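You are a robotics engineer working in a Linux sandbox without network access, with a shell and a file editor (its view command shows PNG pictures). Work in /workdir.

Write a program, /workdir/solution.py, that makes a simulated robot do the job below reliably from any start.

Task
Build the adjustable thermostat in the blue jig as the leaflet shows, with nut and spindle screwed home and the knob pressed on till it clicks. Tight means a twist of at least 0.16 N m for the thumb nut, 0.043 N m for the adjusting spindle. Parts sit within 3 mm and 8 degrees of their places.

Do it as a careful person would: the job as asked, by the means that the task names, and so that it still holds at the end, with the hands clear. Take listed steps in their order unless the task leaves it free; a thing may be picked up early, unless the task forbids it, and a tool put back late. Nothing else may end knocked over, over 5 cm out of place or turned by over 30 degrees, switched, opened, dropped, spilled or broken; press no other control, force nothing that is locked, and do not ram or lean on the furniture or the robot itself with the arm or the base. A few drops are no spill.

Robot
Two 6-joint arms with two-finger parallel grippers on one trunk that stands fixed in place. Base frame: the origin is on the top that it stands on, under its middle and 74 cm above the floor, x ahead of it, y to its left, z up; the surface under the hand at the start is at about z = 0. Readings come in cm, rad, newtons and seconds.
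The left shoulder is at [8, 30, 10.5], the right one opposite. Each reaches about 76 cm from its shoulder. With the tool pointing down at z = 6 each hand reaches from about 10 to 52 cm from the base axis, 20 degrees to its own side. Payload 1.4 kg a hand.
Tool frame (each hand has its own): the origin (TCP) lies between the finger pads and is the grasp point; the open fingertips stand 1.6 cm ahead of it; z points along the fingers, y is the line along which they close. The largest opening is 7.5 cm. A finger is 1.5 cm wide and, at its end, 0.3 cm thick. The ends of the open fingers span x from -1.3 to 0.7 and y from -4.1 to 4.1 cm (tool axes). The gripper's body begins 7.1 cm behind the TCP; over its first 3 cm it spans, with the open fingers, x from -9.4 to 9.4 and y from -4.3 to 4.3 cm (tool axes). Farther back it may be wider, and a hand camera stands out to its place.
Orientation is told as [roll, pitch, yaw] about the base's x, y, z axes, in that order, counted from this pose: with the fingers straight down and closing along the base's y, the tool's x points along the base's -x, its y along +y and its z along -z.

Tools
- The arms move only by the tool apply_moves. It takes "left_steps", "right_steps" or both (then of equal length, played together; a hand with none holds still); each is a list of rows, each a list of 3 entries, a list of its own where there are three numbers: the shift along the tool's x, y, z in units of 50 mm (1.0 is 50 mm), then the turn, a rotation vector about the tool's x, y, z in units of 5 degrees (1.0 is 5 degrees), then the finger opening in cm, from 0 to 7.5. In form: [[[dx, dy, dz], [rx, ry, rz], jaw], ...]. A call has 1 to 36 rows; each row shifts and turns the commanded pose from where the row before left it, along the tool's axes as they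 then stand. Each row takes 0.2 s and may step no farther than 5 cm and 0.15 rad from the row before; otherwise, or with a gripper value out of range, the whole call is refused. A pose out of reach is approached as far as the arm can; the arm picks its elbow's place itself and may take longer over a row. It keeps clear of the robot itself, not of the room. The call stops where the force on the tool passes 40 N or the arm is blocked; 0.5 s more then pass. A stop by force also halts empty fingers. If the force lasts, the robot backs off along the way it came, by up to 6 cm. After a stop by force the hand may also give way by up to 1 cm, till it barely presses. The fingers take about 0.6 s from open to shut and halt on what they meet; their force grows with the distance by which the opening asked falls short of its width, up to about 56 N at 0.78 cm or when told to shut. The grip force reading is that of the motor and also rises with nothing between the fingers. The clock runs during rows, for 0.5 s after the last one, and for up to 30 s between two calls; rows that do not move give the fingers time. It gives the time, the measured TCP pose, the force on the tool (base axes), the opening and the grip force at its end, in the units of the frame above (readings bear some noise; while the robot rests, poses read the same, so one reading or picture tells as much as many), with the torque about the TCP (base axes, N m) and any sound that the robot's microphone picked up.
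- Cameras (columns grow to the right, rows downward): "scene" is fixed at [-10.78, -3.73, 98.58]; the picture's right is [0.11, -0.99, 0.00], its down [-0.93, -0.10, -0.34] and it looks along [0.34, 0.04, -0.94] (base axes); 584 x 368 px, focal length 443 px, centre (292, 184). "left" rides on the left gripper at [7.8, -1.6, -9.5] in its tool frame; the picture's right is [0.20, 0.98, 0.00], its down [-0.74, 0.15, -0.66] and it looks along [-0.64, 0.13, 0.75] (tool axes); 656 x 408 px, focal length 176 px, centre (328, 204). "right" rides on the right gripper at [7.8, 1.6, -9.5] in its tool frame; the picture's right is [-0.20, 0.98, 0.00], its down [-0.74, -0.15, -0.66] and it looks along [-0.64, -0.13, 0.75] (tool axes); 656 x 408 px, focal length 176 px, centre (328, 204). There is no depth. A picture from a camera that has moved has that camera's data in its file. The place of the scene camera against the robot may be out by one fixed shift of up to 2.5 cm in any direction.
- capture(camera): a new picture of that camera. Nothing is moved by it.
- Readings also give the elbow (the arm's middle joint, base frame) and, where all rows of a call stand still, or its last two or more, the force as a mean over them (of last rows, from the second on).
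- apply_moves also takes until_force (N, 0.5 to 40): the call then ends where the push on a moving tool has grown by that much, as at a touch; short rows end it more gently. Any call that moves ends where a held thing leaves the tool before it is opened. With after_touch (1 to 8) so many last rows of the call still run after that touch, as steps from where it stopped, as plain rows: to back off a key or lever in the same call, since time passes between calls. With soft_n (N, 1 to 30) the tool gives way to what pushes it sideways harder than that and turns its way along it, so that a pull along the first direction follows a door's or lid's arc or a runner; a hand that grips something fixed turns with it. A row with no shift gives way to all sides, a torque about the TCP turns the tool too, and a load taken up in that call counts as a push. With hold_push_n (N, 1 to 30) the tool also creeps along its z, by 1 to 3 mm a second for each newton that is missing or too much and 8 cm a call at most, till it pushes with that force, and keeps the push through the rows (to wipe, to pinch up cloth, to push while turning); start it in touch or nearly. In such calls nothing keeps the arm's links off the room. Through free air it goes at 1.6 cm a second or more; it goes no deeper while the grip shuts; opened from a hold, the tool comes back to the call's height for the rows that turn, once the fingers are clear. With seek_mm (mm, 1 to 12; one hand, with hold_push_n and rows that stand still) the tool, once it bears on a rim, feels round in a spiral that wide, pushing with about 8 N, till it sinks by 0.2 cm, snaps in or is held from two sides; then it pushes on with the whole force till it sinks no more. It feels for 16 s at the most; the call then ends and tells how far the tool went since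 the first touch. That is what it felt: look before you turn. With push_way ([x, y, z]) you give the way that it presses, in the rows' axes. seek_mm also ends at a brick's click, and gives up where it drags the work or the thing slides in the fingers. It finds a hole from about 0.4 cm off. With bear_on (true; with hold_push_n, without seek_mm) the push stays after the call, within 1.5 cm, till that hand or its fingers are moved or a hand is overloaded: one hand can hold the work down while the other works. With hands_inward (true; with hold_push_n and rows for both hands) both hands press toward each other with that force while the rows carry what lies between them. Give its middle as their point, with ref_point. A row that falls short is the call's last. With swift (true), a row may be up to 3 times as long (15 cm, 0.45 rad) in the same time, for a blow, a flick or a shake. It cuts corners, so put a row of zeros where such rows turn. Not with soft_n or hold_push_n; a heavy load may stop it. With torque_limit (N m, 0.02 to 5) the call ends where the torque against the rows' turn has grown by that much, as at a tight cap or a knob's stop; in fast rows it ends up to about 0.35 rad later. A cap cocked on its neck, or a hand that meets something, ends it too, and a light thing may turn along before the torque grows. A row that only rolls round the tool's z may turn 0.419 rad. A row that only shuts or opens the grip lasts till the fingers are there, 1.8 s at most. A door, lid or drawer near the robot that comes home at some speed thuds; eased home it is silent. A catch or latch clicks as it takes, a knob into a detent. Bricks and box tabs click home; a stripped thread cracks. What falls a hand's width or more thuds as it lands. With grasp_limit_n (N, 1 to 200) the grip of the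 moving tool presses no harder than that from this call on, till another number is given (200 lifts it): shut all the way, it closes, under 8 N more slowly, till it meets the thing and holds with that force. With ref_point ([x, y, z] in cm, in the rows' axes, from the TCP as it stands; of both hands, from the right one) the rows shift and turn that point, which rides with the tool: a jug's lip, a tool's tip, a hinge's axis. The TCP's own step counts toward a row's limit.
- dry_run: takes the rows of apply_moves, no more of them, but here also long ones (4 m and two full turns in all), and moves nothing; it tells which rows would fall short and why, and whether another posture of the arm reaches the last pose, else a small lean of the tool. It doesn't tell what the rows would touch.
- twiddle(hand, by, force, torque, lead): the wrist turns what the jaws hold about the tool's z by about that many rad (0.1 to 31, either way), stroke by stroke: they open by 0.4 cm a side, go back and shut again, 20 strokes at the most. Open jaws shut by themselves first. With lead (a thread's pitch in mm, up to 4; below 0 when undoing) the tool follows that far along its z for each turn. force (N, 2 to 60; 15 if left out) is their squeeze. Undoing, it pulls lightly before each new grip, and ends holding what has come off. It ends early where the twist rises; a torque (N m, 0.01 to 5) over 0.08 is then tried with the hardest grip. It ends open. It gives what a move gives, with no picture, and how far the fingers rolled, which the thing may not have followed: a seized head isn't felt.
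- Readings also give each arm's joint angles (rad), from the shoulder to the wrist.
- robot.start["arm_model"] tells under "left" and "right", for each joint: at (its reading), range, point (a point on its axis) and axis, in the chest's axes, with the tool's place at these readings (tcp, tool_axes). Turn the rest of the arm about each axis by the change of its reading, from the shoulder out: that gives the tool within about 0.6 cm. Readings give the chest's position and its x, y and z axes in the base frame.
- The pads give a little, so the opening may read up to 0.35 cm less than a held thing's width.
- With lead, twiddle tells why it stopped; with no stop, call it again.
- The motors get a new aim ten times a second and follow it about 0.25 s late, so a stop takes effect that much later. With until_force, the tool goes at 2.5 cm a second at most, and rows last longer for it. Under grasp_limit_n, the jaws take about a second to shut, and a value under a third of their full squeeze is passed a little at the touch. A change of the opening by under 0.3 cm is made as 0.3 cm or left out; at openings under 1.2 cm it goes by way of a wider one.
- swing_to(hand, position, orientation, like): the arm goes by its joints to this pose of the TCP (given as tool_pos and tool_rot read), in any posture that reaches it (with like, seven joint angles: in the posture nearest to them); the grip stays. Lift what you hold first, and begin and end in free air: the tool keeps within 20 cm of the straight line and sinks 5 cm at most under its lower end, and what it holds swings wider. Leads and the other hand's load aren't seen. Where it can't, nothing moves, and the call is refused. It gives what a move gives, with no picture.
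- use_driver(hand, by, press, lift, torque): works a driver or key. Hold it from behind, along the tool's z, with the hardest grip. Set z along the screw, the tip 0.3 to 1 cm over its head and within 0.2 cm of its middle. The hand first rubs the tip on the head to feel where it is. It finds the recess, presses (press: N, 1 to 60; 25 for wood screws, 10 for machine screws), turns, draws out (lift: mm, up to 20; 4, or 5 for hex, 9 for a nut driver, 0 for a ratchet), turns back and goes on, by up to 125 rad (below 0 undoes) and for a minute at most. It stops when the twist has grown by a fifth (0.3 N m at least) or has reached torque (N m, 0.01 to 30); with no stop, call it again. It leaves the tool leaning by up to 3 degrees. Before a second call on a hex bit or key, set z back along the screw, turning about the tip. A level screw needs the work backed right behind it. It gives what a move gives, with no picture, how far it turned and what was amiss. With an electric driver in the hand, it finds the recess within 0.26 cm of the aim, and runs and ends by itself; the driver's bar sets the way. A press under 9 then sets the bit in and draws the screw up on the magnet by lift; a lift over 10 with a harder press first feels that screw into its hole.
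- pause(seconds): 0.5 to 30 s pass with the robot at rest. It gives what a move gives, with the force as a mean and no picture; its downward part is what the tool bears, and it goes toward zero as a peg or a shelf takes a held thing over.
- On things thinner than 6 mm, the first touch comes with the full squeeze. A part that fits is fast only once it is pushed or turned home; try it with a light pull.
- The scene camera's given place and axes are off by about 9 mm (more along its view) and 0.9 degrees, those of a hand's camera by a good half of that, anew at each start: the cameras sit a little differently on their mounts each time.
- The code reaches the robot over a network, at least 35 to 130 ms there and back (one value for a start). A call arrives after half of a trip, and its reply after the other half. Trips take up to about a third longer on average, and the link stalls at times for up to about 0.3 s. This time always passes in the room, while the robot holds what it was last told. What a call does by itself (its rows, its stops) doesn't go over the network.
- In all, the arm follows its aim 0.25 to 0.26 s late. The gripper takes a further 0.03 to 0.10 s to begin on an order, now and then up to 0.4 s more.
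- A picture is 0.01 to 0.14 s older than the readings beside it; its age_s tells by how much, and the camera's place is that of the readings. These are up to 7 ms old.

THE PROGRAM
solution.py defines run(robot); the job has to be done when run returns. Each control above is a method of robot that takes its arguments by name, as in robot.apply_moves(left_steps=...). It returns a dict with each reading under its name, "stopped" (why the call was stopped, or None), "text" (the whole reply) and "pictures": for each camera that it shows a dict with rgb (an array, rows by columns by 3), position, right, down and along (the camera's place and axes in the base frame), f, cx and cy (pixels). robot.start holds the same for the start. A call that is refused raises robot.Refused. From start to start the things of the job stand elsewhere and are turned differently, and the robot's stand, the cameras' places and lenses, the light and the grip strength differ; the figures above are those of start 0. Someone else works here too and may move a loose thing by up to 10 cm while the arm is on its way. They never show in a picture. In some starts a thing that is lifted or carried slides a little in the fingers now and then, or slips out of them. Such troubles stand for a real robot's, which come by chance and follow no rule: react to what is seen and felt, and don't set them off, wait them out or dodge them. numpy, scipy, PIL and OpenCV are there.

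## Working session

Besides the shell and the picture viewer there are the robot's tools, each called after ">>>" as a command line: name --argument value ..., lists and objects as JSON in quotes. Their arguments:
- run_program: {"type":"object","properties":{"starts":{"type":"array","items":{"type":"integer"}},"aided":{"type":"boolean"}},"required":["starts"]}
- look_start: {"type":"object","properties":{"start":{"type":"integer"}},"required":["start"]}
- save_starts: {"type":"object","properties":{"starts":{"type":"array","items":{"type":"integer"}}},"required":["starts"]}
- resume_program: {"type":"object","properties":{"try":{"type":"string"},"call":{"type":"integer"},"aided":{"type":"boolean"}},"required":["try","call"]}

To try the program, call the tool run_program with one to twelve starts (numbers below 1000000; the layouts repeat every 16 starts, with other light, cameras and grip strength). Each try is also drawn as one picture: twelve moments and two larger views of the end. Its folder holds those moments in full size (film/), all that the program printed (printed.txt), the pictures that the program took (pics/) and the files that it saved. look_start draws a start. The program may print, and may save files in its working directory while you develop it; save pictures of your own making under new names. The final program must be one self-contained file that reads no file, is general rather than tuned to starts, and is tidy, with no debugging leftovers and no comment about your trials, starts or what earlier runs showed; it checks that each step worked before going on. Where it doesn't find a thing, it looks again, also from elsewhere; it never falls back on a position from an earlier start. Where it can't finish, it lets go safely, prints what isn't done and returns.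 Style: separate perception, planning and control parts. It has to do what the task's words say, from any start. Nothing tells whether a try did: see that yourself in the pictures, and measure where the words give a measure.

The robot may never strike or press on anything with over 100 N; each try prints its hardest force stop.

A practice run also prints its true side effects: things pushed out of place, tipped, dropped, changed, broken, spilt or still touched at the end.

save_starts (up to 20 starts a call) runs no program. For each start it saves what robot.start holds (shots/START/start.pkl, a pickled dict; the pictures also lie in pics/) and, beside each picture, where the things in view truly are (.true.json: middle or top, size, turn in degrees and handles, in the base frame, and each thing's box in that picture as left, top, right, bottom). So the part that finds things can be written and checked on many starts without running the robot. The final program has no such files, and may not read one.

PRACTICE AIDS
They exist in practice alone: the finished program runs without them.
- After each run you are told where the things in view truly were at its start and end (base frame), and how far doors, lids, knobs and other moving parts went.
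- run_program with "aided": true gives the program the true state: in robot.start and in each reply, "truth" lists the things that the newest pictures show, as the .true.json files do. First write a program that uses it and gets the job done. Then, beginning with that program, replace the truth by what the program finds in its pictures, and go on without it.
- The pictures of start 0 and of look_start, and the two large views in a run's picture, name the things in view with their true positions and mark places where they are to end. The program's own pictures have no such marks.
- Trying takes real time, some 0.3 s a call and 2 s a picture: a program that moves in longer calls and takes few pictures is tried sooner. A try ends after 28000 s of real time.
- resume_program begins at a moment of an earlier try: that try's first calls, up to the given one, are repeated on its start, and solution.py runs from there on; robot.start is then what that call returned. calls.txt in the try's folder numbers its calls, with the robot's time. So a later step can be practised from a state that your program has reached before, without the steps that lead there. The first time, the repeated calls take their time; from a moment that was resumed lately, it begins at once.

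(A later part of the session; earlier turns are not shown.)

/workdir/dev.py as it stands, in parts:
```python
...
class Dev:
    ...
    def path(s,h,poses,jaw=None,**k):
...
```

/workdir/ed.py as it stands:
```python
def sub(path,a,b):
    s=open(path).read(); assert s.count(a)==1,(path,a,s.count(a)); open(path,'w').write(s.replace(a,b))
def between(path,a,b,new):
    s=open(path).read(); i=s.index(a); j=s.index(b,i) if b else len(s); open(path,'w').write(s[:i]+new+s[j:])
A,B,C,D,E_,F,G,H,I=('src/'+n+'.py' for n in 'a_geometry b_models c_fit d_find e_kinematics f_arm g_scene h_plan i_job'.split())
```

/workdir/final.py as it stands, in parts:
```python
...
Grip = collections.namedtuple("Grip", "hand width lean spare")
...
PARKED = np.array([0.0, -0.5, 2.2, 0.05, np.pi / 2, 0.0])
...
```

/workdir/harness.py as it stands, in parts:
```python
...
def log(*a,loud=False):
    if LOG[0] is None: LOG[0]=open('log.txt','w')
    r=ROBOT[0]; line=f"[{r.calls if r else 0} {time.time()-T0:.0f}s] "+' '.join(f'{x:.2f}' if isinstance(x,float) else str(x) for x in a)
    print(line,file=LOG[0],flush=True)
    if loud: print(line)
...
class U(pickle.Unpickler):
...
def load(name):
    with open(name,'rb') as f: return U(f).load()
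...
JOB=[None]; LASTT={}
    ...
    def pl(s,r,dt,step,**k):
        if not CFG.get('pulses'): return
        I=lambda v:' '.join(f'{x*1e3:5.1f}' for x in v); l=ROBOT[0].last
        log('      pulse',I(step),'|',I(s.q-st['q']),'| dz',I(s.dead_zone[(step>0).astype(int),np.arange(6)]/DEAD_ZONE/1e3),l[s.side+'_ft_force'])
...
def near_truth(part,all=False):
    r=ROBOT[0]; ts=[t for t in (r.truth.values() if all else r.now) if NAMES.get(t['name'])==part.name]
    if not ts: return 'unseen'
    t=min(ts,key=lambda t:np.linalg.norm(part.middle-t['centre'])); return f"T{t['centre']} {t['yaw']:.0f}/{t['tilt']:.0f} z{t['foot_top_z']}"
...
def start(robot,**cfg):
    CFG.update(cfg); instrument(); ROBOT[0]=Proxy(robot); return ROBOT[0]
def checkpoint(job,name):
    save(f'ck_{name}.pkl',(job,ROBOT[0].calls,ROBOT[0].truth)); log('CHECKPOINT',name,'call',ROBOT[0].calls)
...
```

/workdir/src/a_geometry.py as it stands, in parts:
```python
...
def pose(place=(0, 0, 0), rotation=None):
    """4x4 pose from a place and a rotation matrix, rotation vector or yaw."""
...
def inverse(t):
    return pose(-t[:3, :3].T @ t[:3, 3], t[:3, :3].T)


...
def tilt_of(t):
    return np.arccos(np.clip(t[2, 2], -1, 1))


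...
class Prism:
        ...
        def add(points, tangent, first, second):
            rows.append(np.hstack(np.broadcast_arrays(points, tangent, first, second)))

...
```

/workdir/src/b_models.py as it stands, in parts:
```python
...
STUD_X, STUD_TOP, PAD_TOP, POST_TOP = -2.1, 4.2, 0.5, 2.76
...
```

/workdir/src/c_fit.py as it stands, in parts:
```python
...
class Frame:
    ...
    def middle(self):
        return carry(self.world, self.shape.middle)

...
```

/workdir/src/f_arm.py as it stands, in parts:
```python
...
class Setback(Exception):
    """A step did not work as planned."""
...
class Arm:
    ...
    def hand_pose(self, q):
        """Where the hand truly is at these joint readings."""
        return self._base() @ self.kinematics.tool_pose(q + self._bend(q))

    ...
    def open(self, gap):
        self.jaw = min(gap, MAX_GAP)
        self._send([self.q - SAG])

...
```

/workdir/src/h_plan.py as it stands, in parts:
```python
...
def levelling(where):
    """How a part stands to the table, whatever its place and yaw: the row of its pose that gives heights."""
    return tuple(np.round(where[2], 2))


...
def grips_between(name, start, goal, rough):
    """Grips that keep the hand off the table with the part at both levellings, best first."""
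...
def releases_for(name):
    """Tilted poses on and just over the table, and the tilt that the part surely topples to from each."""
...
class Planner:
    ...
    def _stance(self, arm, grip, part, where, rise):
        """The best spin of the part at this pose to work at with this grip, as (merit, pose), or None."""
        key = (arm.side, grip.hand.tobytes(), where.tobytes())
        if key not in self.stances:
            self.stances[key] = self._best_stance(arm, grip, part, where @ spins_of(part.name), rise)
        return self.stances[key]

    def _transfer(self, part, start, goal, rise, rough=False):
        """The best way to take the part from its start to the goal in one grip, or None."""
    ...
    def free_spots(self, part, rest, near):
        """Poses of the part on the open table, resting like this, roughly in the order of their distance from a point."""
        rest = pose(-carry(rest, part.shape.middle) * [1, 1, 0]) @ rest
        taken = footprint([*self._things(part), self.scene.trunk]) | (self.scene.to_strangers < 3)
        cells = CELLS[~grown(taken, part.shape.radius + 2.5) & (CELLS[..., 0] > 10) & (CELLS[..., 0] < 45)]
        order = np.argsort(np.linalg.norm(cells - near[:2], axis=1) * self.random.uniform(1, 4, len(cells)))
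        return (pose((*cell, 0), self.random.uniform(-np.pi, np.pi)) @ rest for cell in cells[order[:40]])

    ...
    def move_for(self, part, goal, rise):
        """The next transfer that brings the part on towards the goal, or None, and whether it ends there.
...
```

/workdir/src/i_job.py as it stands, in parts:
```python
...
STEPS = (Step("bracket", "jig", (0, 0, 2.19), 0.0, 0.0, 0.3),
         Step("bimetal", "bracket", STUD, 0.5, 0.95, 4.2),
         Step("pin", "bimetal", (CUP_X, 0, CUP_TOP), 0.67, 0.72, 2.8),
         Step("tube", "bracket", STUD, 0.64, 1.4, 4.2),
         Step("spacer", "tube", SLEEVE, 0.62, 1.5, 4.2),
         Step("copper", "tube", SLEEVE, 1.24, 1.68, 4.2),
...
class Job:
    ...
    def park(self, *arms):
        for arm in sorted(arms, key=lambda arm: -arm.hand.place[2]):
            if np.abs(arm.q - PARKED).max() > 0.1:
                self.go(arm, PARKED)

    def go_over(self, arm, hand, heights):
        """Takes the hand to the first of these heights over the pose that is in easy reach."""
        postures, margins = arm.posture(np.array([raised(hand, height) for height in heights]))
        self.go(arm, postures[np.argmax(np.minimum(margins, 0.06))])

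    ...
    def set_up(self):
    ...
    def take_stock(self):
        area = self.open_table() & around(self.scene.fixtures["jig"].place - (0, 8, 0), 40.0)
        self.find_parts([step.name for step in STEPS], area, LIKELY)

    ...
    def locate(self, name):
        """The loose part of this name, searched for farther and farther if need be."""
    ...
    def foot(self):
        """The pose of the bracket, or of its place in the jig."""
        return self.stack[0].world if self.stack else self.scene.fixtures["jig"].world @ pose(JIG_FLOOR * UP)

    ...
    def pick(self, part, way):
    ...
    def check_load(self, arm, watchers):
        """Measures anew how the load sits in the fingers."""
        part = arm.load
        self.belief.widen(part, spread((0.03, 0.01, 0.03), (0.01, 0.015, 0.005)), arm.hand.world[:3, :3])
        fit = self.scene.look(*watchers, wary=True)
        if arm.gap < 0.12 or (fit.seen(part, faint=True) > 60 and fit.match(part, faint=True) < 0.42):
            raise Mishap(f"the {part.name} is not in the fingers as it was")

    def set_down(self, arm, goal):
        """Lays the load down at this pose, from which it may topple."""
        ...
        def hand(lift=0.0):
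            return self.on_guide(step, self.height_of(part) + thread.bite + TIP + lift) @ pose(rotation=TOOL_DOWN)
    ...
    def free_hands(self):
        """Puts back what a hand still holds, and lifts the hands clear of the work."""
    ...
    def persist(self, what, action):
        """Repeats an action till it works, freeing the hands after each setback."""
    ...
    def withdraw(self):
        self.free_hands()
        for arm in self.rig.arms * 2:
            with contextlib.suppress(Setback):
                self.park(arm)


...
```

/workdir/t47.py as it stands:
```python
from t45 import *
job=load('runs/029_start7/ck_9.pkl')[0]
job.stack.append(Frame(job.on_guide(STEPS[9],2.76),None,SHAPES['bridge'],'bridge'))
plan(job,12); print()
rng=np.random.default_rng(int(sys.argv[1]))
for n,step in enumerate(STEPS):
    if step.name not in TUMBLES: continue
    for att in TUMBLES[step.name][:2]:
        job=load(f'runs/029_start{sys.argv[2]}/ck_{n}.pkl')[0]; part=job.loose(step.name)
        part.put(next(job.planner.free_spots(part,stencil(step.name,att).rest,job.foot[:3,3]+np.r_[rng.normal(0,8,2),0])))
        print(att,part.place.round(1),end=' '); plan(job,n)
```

View /workdir/v/m.png

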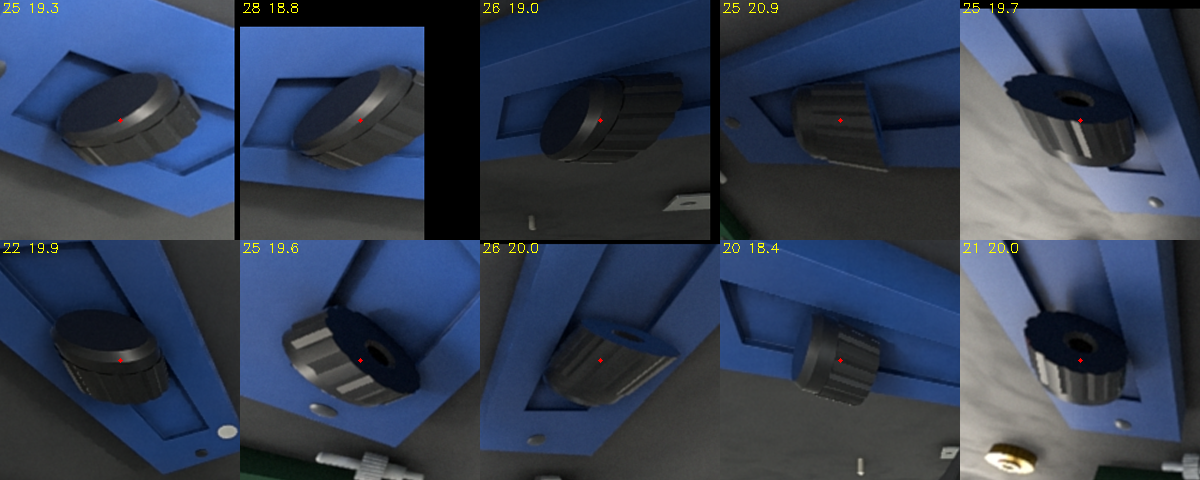

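```bash
cd /workdir && r=0.39; sed -i -E "s/\[disc\(0, 0, 0\.[0-9]+, 0, 1\.4\)\]/[disc(0, 0, $r, 0, 1.4)]/; s/\"knob\": \(0, 0\.[0-9]+\)/\"knob\": (0, $r)/" src/b_models.py && grep -n '"knob"' src/b_models.py | cut -c1-140 && ./py - <<'E'
from ed import *
s=open(D).read()
import re
s=re.sub(r"    if fallen and DBG:.*\n","",s).replace("\nDBG=0","")
open(D,'w').write(s)
E
cat > sol_right.py <<'E'
import sys; sys.path.insert(0,'/workdir')
from harness import *
def tumble(job,name,rng):
    part=job.locate(name); pl=job.planner; job.park(*job.rig.arms); pl.stances={}; way=None
    rel=[(r,t) for r,t in releases_for(name) if t>1.2]
    rel.sort(key=lambda x:-round(x[1]/1.5)+rng.uniform(0,.5))
    for rest,t in rel:
        if not grips_between(name,levelling(part.world),levelling(rest),True): continue
        near=job.foot[:3,3]+rng.normal(0,8,3)
        way=next(filter(None,(pl._transfer(part,part.world,s,2.0,True) for s in pl.free_spots(part,rest,near))),None)
        if way: break
    if not way: log('NOWAY',name); return
    log('TUMBLING',name,f'tilt {np.degrees(tilt_of(rest)):.0f} -> {np.degrees(t):.0f}',way.goal[:3,3],way.merit,way.arm.side)
    job.pick(part,way); job.set_down(way.arm,way.goal); job.fallen.add(name)
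def recover(job,name):
    step=next(s for s in STEPS if s.name==name); part=job.locate(name)
    log('FOUND',name,part.middle.round(1),f'{np.degrees(tilt_of(part.world)):.0f}',near_truth(part,True))
    x={'pin':2.0,'knob':0.7,'bracket':0}.get(name,STUD_X)
    goal,rise=job.foot@pose((x,0,step.release)),max(step.clear, STUD_TOP) + 1.0 - step.release
    job.park(*job.rig.arms); way,direct=job.planner.move_for(part,goal,rise)
    if not way: raise Setback('no grip')
    job.pick(part,way)
    if not direct: job.set_down(way.arm,way.goal); return False
    job.go_over(way.arm,way.goal@inverse(part.local),(5.0,4.0,3.0)); job.check_load(way.arm,[way.arm])
    log('RIGHTED',name,near_truth(part),f'{np.degrees(tilt_of(part.world)):.0f}')
    for spot in job.planner.free_spots(part,np.eye(4),np.array([38,25*(1 if way.arm.side=='left' else -1),0])):
        job.planner.stances={}
        st=job.planner._stance(way.arm,Grip(0,inverse(part.local),way.width),part,spot,2.0)
        if st: job.set_down(way.arm,st[1]); return True
    job.free_hands(); return True
LISTS={27.5:{1:('bridge','pin','nut','copper'),11:('brass','bracket','knob','tube')},22.5:{1:('bimetal','tube','knob','bracket'),11:('copper','nut','bimetal','bridge','pin')}}
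def run(robot):
    robot=start(robot); job=Job(robot); JOB[0]=job; rng=np.random.default_rng(3)
    job.set_up(); job.take_stock(); n=int(os.getcwd().split('start')[-1])
    for name in {1:('bridge','pin','nut','copper'),2:('brass','bracket','knob','tube'),3:('bimetal','tube','knob','bracket'),4:('copper','nut','bimetal','bridge','pin')}[n]:
        try:
            job.persist('tumble',lambda:tumble(job,name,rng) or True); checkpoint(job,name)
            job.persist('recover '+name,lambda:recover(job,name))
        except Exception: log('FAILED',name,traceback.format_exc()[-300:]); job.free_hands()
    job.withdraw()
E
cat > t53.py <<'E'
from t45 import *
import sol_right
job=load('runs/031_start1/ck_0.pkl')[0]; rng=np.random.default_rng(3)
job.park=lambda *a:None; job.pick=lambda *a:None; job.set_down=lambda *a:None
sol_right.log=print
for a in job.rig.arms: a.q=PARKED.copy(); a.hand.local=a.hand_pose(a.q)
for name in ('bridge','pin','nut','copper','brass','bracket','knob','tube','bimetal'):
    t=time.time(); sol_right.tumble(job,name,rng); print(f'{time.time()-t:.0f}s')
E
./py t53.py 2>&1 | tail -20; ./py t47.py 1 3 2>&1 | tail -40 | cut -c1-200
```

```text
75:    ("knob", 0.08, [disc(0, 0, 1.28, 0, 1.4, "black", [disc(0, 0, 0.39, 0, 1.4)]),
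90:ROUND = ("spacer", "washer", "ring", "nut", "pin", "knob", "spindle")
96:MARKS = {"nut": (0, 0.6), "knob": (0, 0.39), "copper": (3.1, 0.2), "brass": (3.1, 0.2), "bimetal": (CUP_X, 0.4),
99:TUMBLES = {"bracket": ["left", "right"], "nut": ["flipped", "lying"], "knob": ["flipped", "lying"], "pin": ["lying"],

TUMBLING bridge tilt 106 -> 180 [18.92 -7.16  6.82] 0.908499623905342 left
1s
TUMBLING pin tilt 20 -> 91 [20.29  5.45  0.07] 1.7659680799045034 left
1s
TUMBLING nut tilt 74 -> 90 [33.94 -7.93  1.07] 1.4659207988067957 right
1s
TUMBLING copper tilt 106 -> 177 [43.03 -5.11  3.9 ] 0.9923367232704576 left
1s
TUMBLING brass tilt 106 -> 180 [15.71 11.16  4.26] -1.142563550194223 left
2s
TUMBLING bracket tilt 106 -> 111 [ 16.94 -14.52   3.64] -0.36031801099123084 right
2s
TUMBLING knob tilt 66 -> 90 [40.57 13.27  1.67] 1.9051766199585294 right
1s
TUMBLING tube tilt 74 -> 90 [34.31 -3.48  0.91] 1.4126750045117575 left
1s
TUMBLING bimetal tilt 106 -> 173 [11.96 -6.33  5.02] 0.6695281457672883 left
2s

spindle    2.6s RELAY [16.9 -0.9  0.9] tilt 90 -2.15 l tip [0.22 0.   2.63] tilts 30 30 [ 0.82  0.34 -0.45]

left [30.6  5.5  1.1] bracket    3.3s RELAY [ 9.8 -8.9  1.4] tilt 20 1.19 r tip [3.3  0.46 1.42] tilts 36 45 [ 0.55 -0.59 -0.59]
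right [33.4  2.5  1.1] bracket    1.7s RELAY [32.6  6.2  0.4] tilt 20 0.21 l tip [-2.1  -0.01  1.81] tilts 41 40 [-0.51  0.55 -0.66]
flipped [32.8  8.5  0.2] bimetal   12.7s RELAY [33.3  7.1  0.2] tilt 173 1.19 l tip [3.95 0.   0.43] tilts 2 2 [-0.97  0.25  0.04]
lying [16.8 11.1  0.2] pin        7.5s RELAY [17.6  9.3  0.2] tilt 91 0.55 r tip [ 0.08 -0.    0.59] tilts 6 6 [ 0.27 -0.96 -0.1 ]
lying [30.4  9.5  0.4] tube       0.2s direct -0.74 r tip [-0.21  0.    1.17] tilts 45 45 [-0.62  0.33 -0.71]
flipped [31.2  7.4  0.3] copper    18.7s RELAY [31.1  6.3  0.3] tilt 177 0.82 l tip [ 0.43 -0.    0.18] tilts 3 3 [-0.95  0.31  0.05]
flipped [13.1  4.4  0.1] brass      7.3s RELAY [10.7  5.4  0.1] tilt 180 1.09 r tip [ 3.22  0.   -0.15] tilts 0 0 [-0.56 -0.83  0.  ]
flipped [14.7  3.4  0.7] bridge     3.0s RELAY [12.3 -3.1  6.5] tilt 66 -1.47 r tip [-0.22 -0.   -0.11] tilts 45 69 [ 0.63 -0.32 -0.71]
flipped [30.   5.   1.2] nut        1.5s RELAY [30.5  5.6  1.8] tilt 95 -0.15 l tip [-0.16  0.04  0.93] tilts 35 50 [-0.2  -0.8   0.57]
lying [15.7  3.5  1.2] nut        0.4s direct 1.62 l tip [ 0.13 -0.    0.3 ] tilts 35 55 [ 0.38  0.73 -0.57]
flipped [30.   6.   1.7] knob       2.4s RELAY [29.6  6.8  1.9] tilt 95 1.76 l tip [0.62 0.36 1.03] tilts 45 40 [ 0.01  0.71 -0.71]
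lying [32.6 14.7  1.3] knob       1.9s RELAY [29.6  5.5  0.8] tilt 40 0.27 l tip [ 0.12 -0.    0.9 ] tilts 0 50 [-0.49  0.87  0.  ]
```

```bash
cd /workdir && cp sol_right.py solution.py && cp -r src old/src_1930
```

```text
(no output)
```

>>> run_program --starts '[1,2,3,4]' --aided true

```text
start 1: the program ran to its end; ended at 1480 s after 1748 calls; force stops 0; side effects: none; picture: runs/032_start1/film.png
truly, at the start (base frame, cm): thermostat bracket middle [16.3, 1.2, 2.1], turned -23.0 degrees; bimetal strip middle [26.1, 21.0, 1.8], turned -90.0 degrees; ceramic push pin middle [37.7, -7.9, 0.7], turned 139.0 degrees; square ceramic tube middle [35.8, 18.3, 1.5], turned 12.0 degrees; ceramic spacer middle [30.4, -18.6, 1.9], turned -62.0 degrees; copper contact blade middle [30.9, 22.1, 1.6], turned -90.0 degrees; ceramic spacer middle [25.5, -19.0, 2.7], turned -90.0 degrees; brass contact blade middle [34.2, 20.8, 1.4], turned -90.0 degrees; ceramic spacer middle [25.5, -23.4, 2.7], turned -90.0 degrees; steel bridge middle [38.6, 21.0, 1.8], turned -90.0 degrees; washer middle [35.6, -16.9, 1.7], turned -106.0 degrees; red stop ring middle [30.3, -23.4, 2.6], turned -90.0 degrees; thumb nut middle [43.2, 4.9, 0.6], turned 73.0 degrees; adjusting spindle middle [32.9, -32.9, 0.9], turned 58.0 degrees; black knob middle [42.4, -31.6, 0.9], turned 43.0 degrees; stiff-lead thermostat middle [37.6, -41.2, 4.7], turned -84.0 degrees
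truly, at the end (base frame, cm): thermostat bracket middle [16.3, 1.2, 2.1], turned -23.0 degrees; bimetal strip middle [26.1, 21.0, 1.8], turned -90.0 degrees; square ceramic tube middle [35.8, 18.3, 1.5], turned 12.0 degrees; ceramic spacer middle [30.4, -18.6, 1.9], turned -62.0 degrees; copper contact blade middle [19.8, -31.0, 0.2], turned -108.0 degrees; ceramic spacer middle [25.5, -19.0, 2.7], turned -90.0 degrees; brass contact blade middle [34.2, 20.8, 1.4], turned -90.0 degrees; ceramic spacer middle [25.5, -23.4, 2.7], turned -90.0 degrees; steel bridge middle [37.8, 31.4, 0.4], turned -112.0 degrees; washer middle [35.6, -16.9, 1.7], turned -106.0 degrees; red stop ring middle [30.3, -23.4, 2.6], turned -90.0 degrees; thumb nut middle [36.2, -8.0, 1.1], turned -138.0 degrees; adjusting spindle middle [32.9, -32.9, 0.9], turned 58.0 degrees; black knob middle [42.4, -31.6, 0.9], turned 43.0 degrees; stiff-lead thermostat middle [37.6, -41.2, 4.7], turned -84.0 degrees; stiff-lead thermostat middle [31.4, -41.1, 4.7], turned -77.0 degrees

start 2: the program ran to its end; ended at 3198 s after 2777 calls; force stops 0; side effects: none; picture: runs/032_start2/film.png
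truly, at the start (base frame, cm): thermostat bracket middle [12.1, 0.4, 2.1], turned 0.0 degrees; bimetal strip middle [20.4, 25.8, 1.8], turned -90.0 degrees; ceramic push pin middle [37.1, 17.5, 0.7], turned -155.0 degrees; square ceramic tube middle [23.5, 16.0, 1.0], turned -2.0 degrees; ceramic spacer middle [20.5, -9.6, 2.7], turned -90.0 degrees; copper contact blade middle [25.0, 25.7, 1.6], turned -85.0 degrees; ceramic spacer middle [20.5, -14.0, 2.7], turned -90.0 degrees; brass contact blade middle [30.4, 25.8, 1.4], turned -93.0 degrees; ceramic spacer middle [28.2, -14.1, 1.9], turned -73.0 degrees; steel bridge middle [34.5, 25.4, 1.8], turned -92.0 degrees; washer middle [24.2, -10.8, 1.7], turned -98.0 degrees; red stop ring middle [25.3, -18.4, 2.6], turned -90.0 degrees; adjusting spindle middle [37.2, -16.3, 0.9], turned 143.0 degrees; black knob middle [31.4, 4.2, 0.9], turned -24.0 degrees; stiff-lead thermostat middle [32.6, -36.2, 4.7], turned -84.0 degrees; stiff-lead thermostat middle [32.6, -42.3, 4.7], turned -103.0 degrees
truly, at the end (base frame, cm): thermostat bracket middle [34.8, 37.1, 2.1], turned -35.0 degrees; bimetal strip middle [20.4, 25.8, 1.8], turned -90.0 degrees; square ceramic tube middle [17.3, 19.9, 0.4], turned 123.0 degrees; copper contact blade middle [25.0, 25.7, 1.6], turned -85.0 degrees; brass contact blade middle [7.6, 4.5, 0.1], turned 43.0 degrees; steel bridge middle [34.5, 25.4, 1.8], turned -92.0 degrees; thumb nut middle [28.9, -24.8, 0.6], turned -112.0 degrees; black knob middle [30.0, 2.0, 1.2], turned 165.0 degrees; thermostat leaflet middle [53.8, 11.9, 13.3], turned -96.0 degrees; stiff-lead thermostat middle [32.6, -36.2, 4.7], turned -84.0 degrees; sleeving leaflet middle [52.9, -65.0, 13.3],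 turned -90.0 degrees
Trying again to recover knob: the knob is not where it was.
Trying again to recover knob: the knob is not where it was.
Trying again to recover tube: there is no clear way for the right arm.

start 3: the program ran to its end; ended at 4294 s after 3696 calls; force stops 0; side effects: none; picture: runs/032_start3/film.png
truly, at the start (base frame, cm): thermostat bracket middle [41.6, -24.5, 2.1], turned -58.0 degrees; bimetal strip middle [20.9, 25.6, 1.8], turned -88.0 degrees; ceramic spacer middle [20.5, -9.6, 2.7], turned -90.0 degrees; copper contact blade middle [24.6, 26.8, 1.6], turned -86.0 degrees; ceramic spacer middle [27.2, -14.2, 1.9], turned -75.0 degrees; brass contact blade middle [28.2, 26.5, 1.4], turned -90.0 degrees; ceramic spacer middle [20.5, -18.4, 2.7], turned -90.0 degrees; steel bridge middle [34.3, 25.9, 1.8], turned -85.0 degrees; washer middle [25.3, -9.6, 2.5], turned -90.0 degrees; red stop ring middle [25.3, -18.4, 2.6], turned -90.0 degrees; thumb nut middle [14.4, -24.2, 0.6], turned 17.0 degrees; adjusting spindle middle [32.3, 15.4, 0.9], turned 85.0 degrees; black knob middle [9.4, 13.3, 0.9], turned 143.0 degrees; stiff-lead thermostat middle [32.6, -36.2, 4.7], turned -84.0 degrees; stiff-lead thermostat middle [32.6, -42.3, 4.7], turned -103.0 degrees; stiff-lead thermostat middle [26.4, -36.1, 4.7], turned -77.0 degrees
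truly, at the end (base frame, cm): thermostat bracket middle [31.4, 37.5, 2.1], turned -155.0 degrees; bimetal strip middle [32.7, -26.8, 0.4], turned -178.0 degrees; ceramic push pin middle [18.3, 16.6, 0.7], turned 36.0 degrees; square ceramic tube middle [16.6, 6.3, 0.4], turned 16.0 degrees; ceramic spacer middle [20.5, -9.6, 2.7], turned -90.0 degrees; copper contact blade middle [24.6, 26.8, 1.6], turned -86.0 degrees; ceramic spacer middle [27.2, -14.2, 1.9], turned -75.0 degrees; brass contact blade middle [28.2, 26.5, 1.4], turned -90.0 degrees; ceramic spacer middle [20.5, -18.4, 2.7], turned -90.0 degrees; steel bridge middle [34.3, 25.9, 1.8], turned -85.0 degrees; washer middle [25.3, -9.6, 2.5], turned -90.0 degrees; red stop ring middle [25.3, -18.4, 2.6], turned -90.0 degrees; thumb nut middle [14.4, -24.2, 0.6], turned 17.0 degrees; adjusting spindle middle [32.3, 15.4, 0.9], turned 85.0 degrees; black knob middle [41.4, 30.6, 0.9], turned 36.0 degrees; stiff-lead thermostat middle [32.6, -36.2, 4.7], turned -84.0 degrees
Trying again to recover tube: the tube is not where it was.
Trying again to recover tube: no grip.
Trying again to recover tube: no grip.
Trying again to recover tube: no grip.
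Trying again to recover tube: no grip.
Trying again to recover tube: no grip.
Trying again to recover tube: no grip.
Trying again to recover tube: no grip.
Trying again to recover tube: no grip.
Trying again to recover knob: the knob is not where it was.
Trying again to recover knob: the left arm fell short.
Trying again to recover knob: the fingers missed the knob.
Trying again to recover knob: the fingers missed the knob.
Trying again to recover knob: the fingers missed the knob.
Trying again to recover knob: the fingers missed the knob.
Trying again to recover knob: the knob is not where it was.
Trying again to tumble: the bracket is not where it was.
Trying again to tumble: there is no clear way for the right arm.

start 4: the program ran to its end; ended at 4098 s after 7670 calls; force stops 0; side effects: none; picture: runs/032_start4/film.png
truly, at the start (base frame, cm): thermostat bracket middle [9.9, 12.4, 2.1], turned 90.0 degrees; bimetal strip middle [20.4, 30.8, 1.8], turned -90.0 degrees; square ceramic tube middle [28.0, -19.0, 1.0], turned 158.0 degrees; ceramic spacer middle [20.5, -4.6, 2.7], turned -90.0 degrees; copper contact blade middle [24.5, 30.1, 1.6], turned -90.0 degrees; ceramic spacer middle [27.5, -8.2, 1.9], turned -105.0 degrees; brass contact blade middle [29.2, 30.7, 1.4], turned -99.0 degrees; ceramic spacer middle [20.5, -13.4, 2.7], turned -90.0 degrees; steel bridge middle [34.5, 31.4, 1.8], turned -81.0 degrees; washer middle [25.3, -4.6, 2.5], turned -90.0 degrees; red stop ring middle [25.3, -13.4, 2.6], turned -90.0 degrees; thumb nut middle [31.0, 4.5, 0.6], turned 163.0 degrees; adjusting spindle middle [32.0, 17.4, 0.9], turned 108.0 degrees; black knob middle [39.0, -20.9, 0.9], turned -50.0 degrees; stiff-lead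 thermostat middle [32.6, -31.2, 4.7], turned -84.0 degrees; stiff-lead thermostat middle [32.6, -37.3, 4.7], turned -103.0 degrees
truly, at the end (base frame, cm): thermostat bracket middle [9.9, 12.4, 2.1], turned 90.0 degrees; bimetal strip middle [18.5, 24.0, 0.4], turned -43.0 degrees; square ceramic tube middle [28.0, -19.0, 1.0], turned 158.0 degrees; ceramic spacer middle [20.5, -4.6, 2.7], turned -90.0 degrees; copper contact blade middle [37.1, 10.7, 0.2], turned 119.0 degrees; ceramic spacer middle [27.5, -8.2, 1.9], turned -105.0 degrees; brass contact blade middle [29.2, 30.7, 1.4], turned -99.0 degrees; ceramic spacer middle [20.5, -13.4, 2.7], turned -90.0 degrees; steel bridge middle [14.7, -4.5, 0.4], turned -179.0 degrees; washer middle [25.3, -4.6, 2.5], turned -90.0 degrees; red stop ring middle [25.3, -13.4, 2.6], turned -90.0 degrees; thumb nut middle [29.4, 12.8, 1.1], turned -13.0 degrees; adjusting spindle middle [35.3, 18.6, 0.9], turned -159.0 degrees; black knob middle [39.0, -20.9, 0.9], turned -50.0 degrees; thermostat leaflet middle [51.5, 9.8, 13.3], turned -102.0 degrees; stiff-lead thermostat middle [32.6, -31.2, 4.7], turned -84.0 degrees
Trying again to recover copper: the left arm was stopped: stopped in row 6 (left hand): the held thing left the tool; the commanded pose is now the measured one.
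Trying again to recover copper: the left arm was stopped: stopped in row 5 (left hand): the held thing left the tool; the commanded pose is now the measured one.
Trying again to recover copper: the fingers missed the copper.
Trying again to recover copper: the left arm was stopped: stopped in row 4 (left hand): the held thing left the tool; the commanded pose is now the measured one.
Trying again to recover copper: the fingers missed the copper.
Trying again to recover copper: the fingers missed the copper.
Trying again to recover copper: no grip.
Trying again to tumble: the nut is not where it was.
Trying again to recover bimetal: no grip.
Trying again to recover bimetal: no grip.
Trying again to recover bimetal: the bimetal is not where it was.
Trying again to recover bimetal: the left arm was stopped: stopped in row 13 (left hand): the held thing left the tool; the commanded pose is now the measured one.
Trying again to recover bimetal: the fingers missed the bimetal.
Trying again to recover bimetal: no grip.
Trying again to recover bridge: no grip.
Trying again to recover bridge: no grip.
Trying again to recover bridge: no grip.
Trying again to recover bridge: no grip.
Trying again to recover bridge: no grip.
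Trying again to recover bridge: no grip.
Trying again to recover bridge: no grip.
Trying again to recover bridge: no grip.
Trying again to recover bridge: no grip.
Trying again to tumble: the left arm fell short.
```

```bash
cd /workdir && cp old/solution_030.py solution.py; for s in 1 2; do echo == $s; grep -h "TUMBL\|FOUND\|transfer\|RIGHTED\|FAILED\|NOWAY\|RECOVER\|HOOKERR\|PICKED" runs/032_start$s/log.txt | sed 's/toolx.*//; s/contact/c/' | cut -c1-190; done
```

```text
== 1
[255 304s] TUMBLING bridge tilt 106 -> 180 [17.65 10.04  6.82] 0.49 left
[275 323s] PICKED bridge left 1.76 T[38.6, 21.0, 4.8] -90/0 z[4.4, 5.1]
[348 402s] FOUND bridge [15.8 15.4  0.3] 0 T[15.6, 15.3, 0.4] 1/0 z[0.0, 0.7]
[533 430s] transfer bridge [13.35 15.35  0.  ] 21.5s 216 38 direct 0.69 left c [ 3.22 -0.   -0.02] toolz [-0.  0. -1.] 
[581 464s] PICKED bridge left 1.73 T[15.6, 15.3, 3.5] 1/3 z[3.0, 4.0]
[585 471s] RIGHTED bridge T[27.3, 0.5, 9.2] -90/1 z[8.9, 9.6] 1
[653 503s] TUMBLING pin tilt 20 -> 91 [20.53  5.28  0.07] 1.85 right
[675 522s] PICKED pin right 0.27 T[37.8, -7.8, 3.5] 139/1 z[2.9, 4.2]
[745 593s] FOUND pin [20.7  5.9  0.2] 91 T[20.5, 5.9, 0.2] 176/90 z[0.0, 0.4]
[1165 656s] transfer pin [20.72  6.52  0.2 ] 58.7s 461 0 RELAY [21.09  4.26  0.2 ] tilt 91 0.73 right c [0.12 0.   0.6 ] toolz [ 0.    0.01 -1.  ] 
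[1186 675s] PICKED pin right 0.27 T[20.4, 5.8, 3.1] 176/90 z[2.9, 3.3]
[1207 700s] FOUND pin [20.5  4.5  0.2] 91 T[20.3, 4.5, 0.2] 69/90 z[0.0, 0.4]
[1212 704s] transfer pin [21.08  4.25  0.2 ] 0.4s 2 0 direct -0.75 right c [0.03 0.   0.83] toolz [ 0.53 -0.25 -0.81] 
[1257 741s] PICKED pin right 0.30 T[20.4, 4.6, 2.9] 69/90 z[2.7, 3.2]
[1262 750s] RIGHTED pin T[27.4, -1.1, 8.4] -63/179 z[7.8, 9.1] 0
[1341 796s] TUMBLING nut tilt 74 -> 90 [36.91 -8.9   1.07] 0.82 right
[1369 817s] PICKED nut right 2.24 T[43.1, 4.9, 3.1] 74/0 z[2.5, 3.7]
[1439 889s] FOUND nut [36.3 -8.1  1.2] 90 T[36.1, -8.0, 1.1] -138/90 z[-0.5, 2.7]
[1476 897s] transfer nut [36.71 -8.54  1.18] 4.2s 72 0 direct 1.41 left c [ 0.18 -0.    0.31] toolz [ 0.31 -0.39 -0.87] 
[1501 917s] PICKED nut left 2.16 T[36.1, -7.9, 3.1] -139/90 z[1.6, 4.7]
[1506 927s] RIGHTED nut T[27.5, 3.3, 10.7] -100/1 z[10.1, 11.3] 0
[1553 974s] TUMBLING copper tilt 106 -> 177 [42.55 -7.11  3.9 ] 1.00 left
[1576 996s] PICKED copper left 0.57 T[31.1, 22.2, 4.5] -89/1 z[4.3, 4.8]
[1641 1054s] FOUND copper [40.9 -3.2  0.2] 0 T[40.8, -3.1, 0.2] -50/0 z[0.0, 0.4]
[1660 1059s] transfer copper [40.77 -3.02  0.  ] 1.7s 26 0 direct 0.17 right c [ 0.11  0.   -0.04] toolz [-0.06  0.07 -1.  ] 
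[1705 1087s] PICKED copper right 1.73 T[40.7, -3.2, 2.9] -49/0 z[2.6, 3.1]
[1709 1093s] RIGHTED copper T[27.3, 3.0, 8.7] -90/1 z[8.4, 8.9] 1
== 2
[243 241s] TUMBLING brass tilt 95 -> 180 [10.41  8.6   4.4 ] 0.87 left
[262 259s] PICKED brass left 0.74 T[30.6, 25.9, 4.3] -92/1 z[4.0, 4.5]
[647 792s] FAILED brass ver
[647 792s] RECOVER the brass is nowhere to be seen T[7.7, 6.2, 0.9] 45/90 z[0.0, 1.8]
[682 812s] TUMBLING bracket tilt 66 -> 101 [9.29 4.03 1.5 ] 1.78 left
[705 831s] PICKED bracket left 0.65 T[11.9, 0.6, 5.0] 0/1 z[2.9, 7.1]
[810 1000s] FOUND bracket [11.   6.1  0.7] 105 T[10.3, 6.1, 0.8] 138/107 z[-0.9, 2.6]
[852 1018s] transfer bracket [9.64 4.6  1.22] 7.9s 125 30 RELAY [12.42  7.08  0.38] tilt 20 0.93 left c [-2.1  -0.05  1.81] toolz [-0.43 -0.47 -0.77] 
[879 1036s] PICKED bracket left 0.43 T[10.2, 6.1, 3.8] 139/108 z[2.1, 5.5]
[940 1084s] FOUND bracket [12.1  6.9  2.3] 21 T[12.0, 7.5, 2.1] -44/0 z[0.0, 4.2]
[1048 1101s] transfer bracket [12.58  7.44  0.36] 13.3s 104 3 direct 1.83 left c [ 3.48 -0.    1.41] toolz [ 0.27  0.22 -0.94] 
[1094 1133s] PICKED bracket left 1.18 T[11.4, 6.6, 5.0] -43/20 z[2.6, 7.4]
[1098 1137s] RIGHTED bracket T[22.4, 5.9, 8.8] -90/0 z[6.7, 10.9] 0
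[1170 1178s] TUMBLING knob tilt 66 -> 90 [32.41  9.27  1.17] 1.85 right
[1195 1196s] PICKED knob right 2.47 T[31.5, 4.3, 3.6] -25/0 z[2.7, 4.5]
[1541 1661s] FOUND knob [32.9  8.5  0.9] 180 T[32.2, 8.3, 1.2] -174/89 z[-0.5, 2.9]
[1556 1676s] transfer knob [32.93  8.49  1.71] 2.7s 40 0 RELAY [30.46  3.71  1.39] tilt 95 1.15 left c [0.24 0.41 0.78] toolz [ 0.35 -0.61 -0.71] 
[1589 1701s] PICKED knob left 2.69 T[32.5, 8.4, 4.4] -173/89 z[2.7, 6.1]
[1617 1729s] FOUND knob [30.1  2.9  1.3] 96 T[29.9, 3.6, 0.9] 33/180 z[0.0, 1.7]
[1640 1737s] transfer knob [30.57  3.59  1.39] 2.7s 19 0 direct 1.71 right c [0.15 0.27 0.24] toolz [ 0.3   0.5  -0.81] 
[1645 1741s] RECOVER the knob is not where it was T[27.3, -3.1, 0.9] 36/180 z[0.0, 1.7]
[1718 1829s] FOUND knob [28.  -3.1  0.9] 180 T[27.3, -3.1, 0.9] 36/180 z[0.0, 1.7]
[1736 1837s] transfer knob [27.97 -3.12  1.7 ] 2.6s 15 0 RELAY [29.15  2.01  1.39] tilt 95 -0.63 left c [-0.13  0.22  1.01] toolz [-0.32 -0.56 -0.77] 
[1742 1842s] RECOVER the knob is not where it was T[27.3, -3.1, 0.9] 36/180 z[0.0, 1.7]
[1791 1894s] FOUND knob [28.  -3.2  0.8] 180 T[27.3, -3.1, 0.9] 36/180 z[0.0, 1.7]
[1811 1903s] transfer knob [28.   -3.16  1.7 ] 3.0s 17 0 RELAY [30.7   2.32  1.39] tilt 95 0.88 left c [0.46 0.12 0.78] toolz [ 0.68 -0.18 -0.71] 
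[1835 1924s] PICKED knob left 2.52 T[27.4, -3.2, 3.9] 36/179 z[3.0, 4.8]
[1865 1955s] FOUND knob [30.7  1.6  1.3] 95 T[30.2, 1.9, 1.2] 166/89 z[-0.5, 2.9]
[1895 1963s] transfer knob [30.91  2.47  1.39] 3.9s 26 0 direct 1.27 right c [0.3  0.08 0.24] toolz [ 0.12  0.56 -0.82] 
[1916 1981s] PICKED knob right 2.40 T[30.3, 2.0, 4.2] 164/90 z[2.5, 5.9]
[1921 1991s] RIGHTED knob T[22.7, 5.2, 14.1] 68/6 z[13.1, 15.2] 6
[1990 2043s] TUMBLING tube tilt 20 -> 90 [16.71  6.71  0.15] 1.98 left
[2007 2059s] PICKED tube left 0.82 T[23.5, 15.9, 4.1] -1/2 z[3.0, 5.1]
[2023 2079s] FOUND tube [16.5  6.9  1.1] 19 T[16.1, 6.7, 1.0] -54/0 z[0.0, 2.1]
[2052 2086s] transfer tube [16.74  6.62  0.15] 3.7s 58 0 direct 1.86 right c [-0.    0.33  1.12] toolz [ 0.06 -0.05 -1.  ] 
[2084 2111s] PICKED tube right 0.79 T[16.2, 6.8, 3.5] -51/0 z[2.4, 4.5]
[2341 2185s] RECOVER there is no clear way for the right arm T[18.9, 4.4, 9.8] -68/19 z[8.6, 10.9]
[2650 2302s] FOUND tube [17.9 19.9  0.7] 88 T[17.2, 19.9, 0.4] 122/90 z[0.0, 0.9]
[2689 2312s] transfer tube [18.81 20.41  0.62] 5.3s 36 6 direct 0.51 left c [-0.08 -0.    1.07] toolz [ 0.6   0.21 -0.77] 
[2732 2343s] PICKED tube left 0.77 T[17.2, 19.9, 3.6] 121/90 z[3.2, 4.1]
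[2737 2358s] RIGHTED tube T[22.4, 8.2, 9.3] -91/1 z[8.3, 10.4] 1
```

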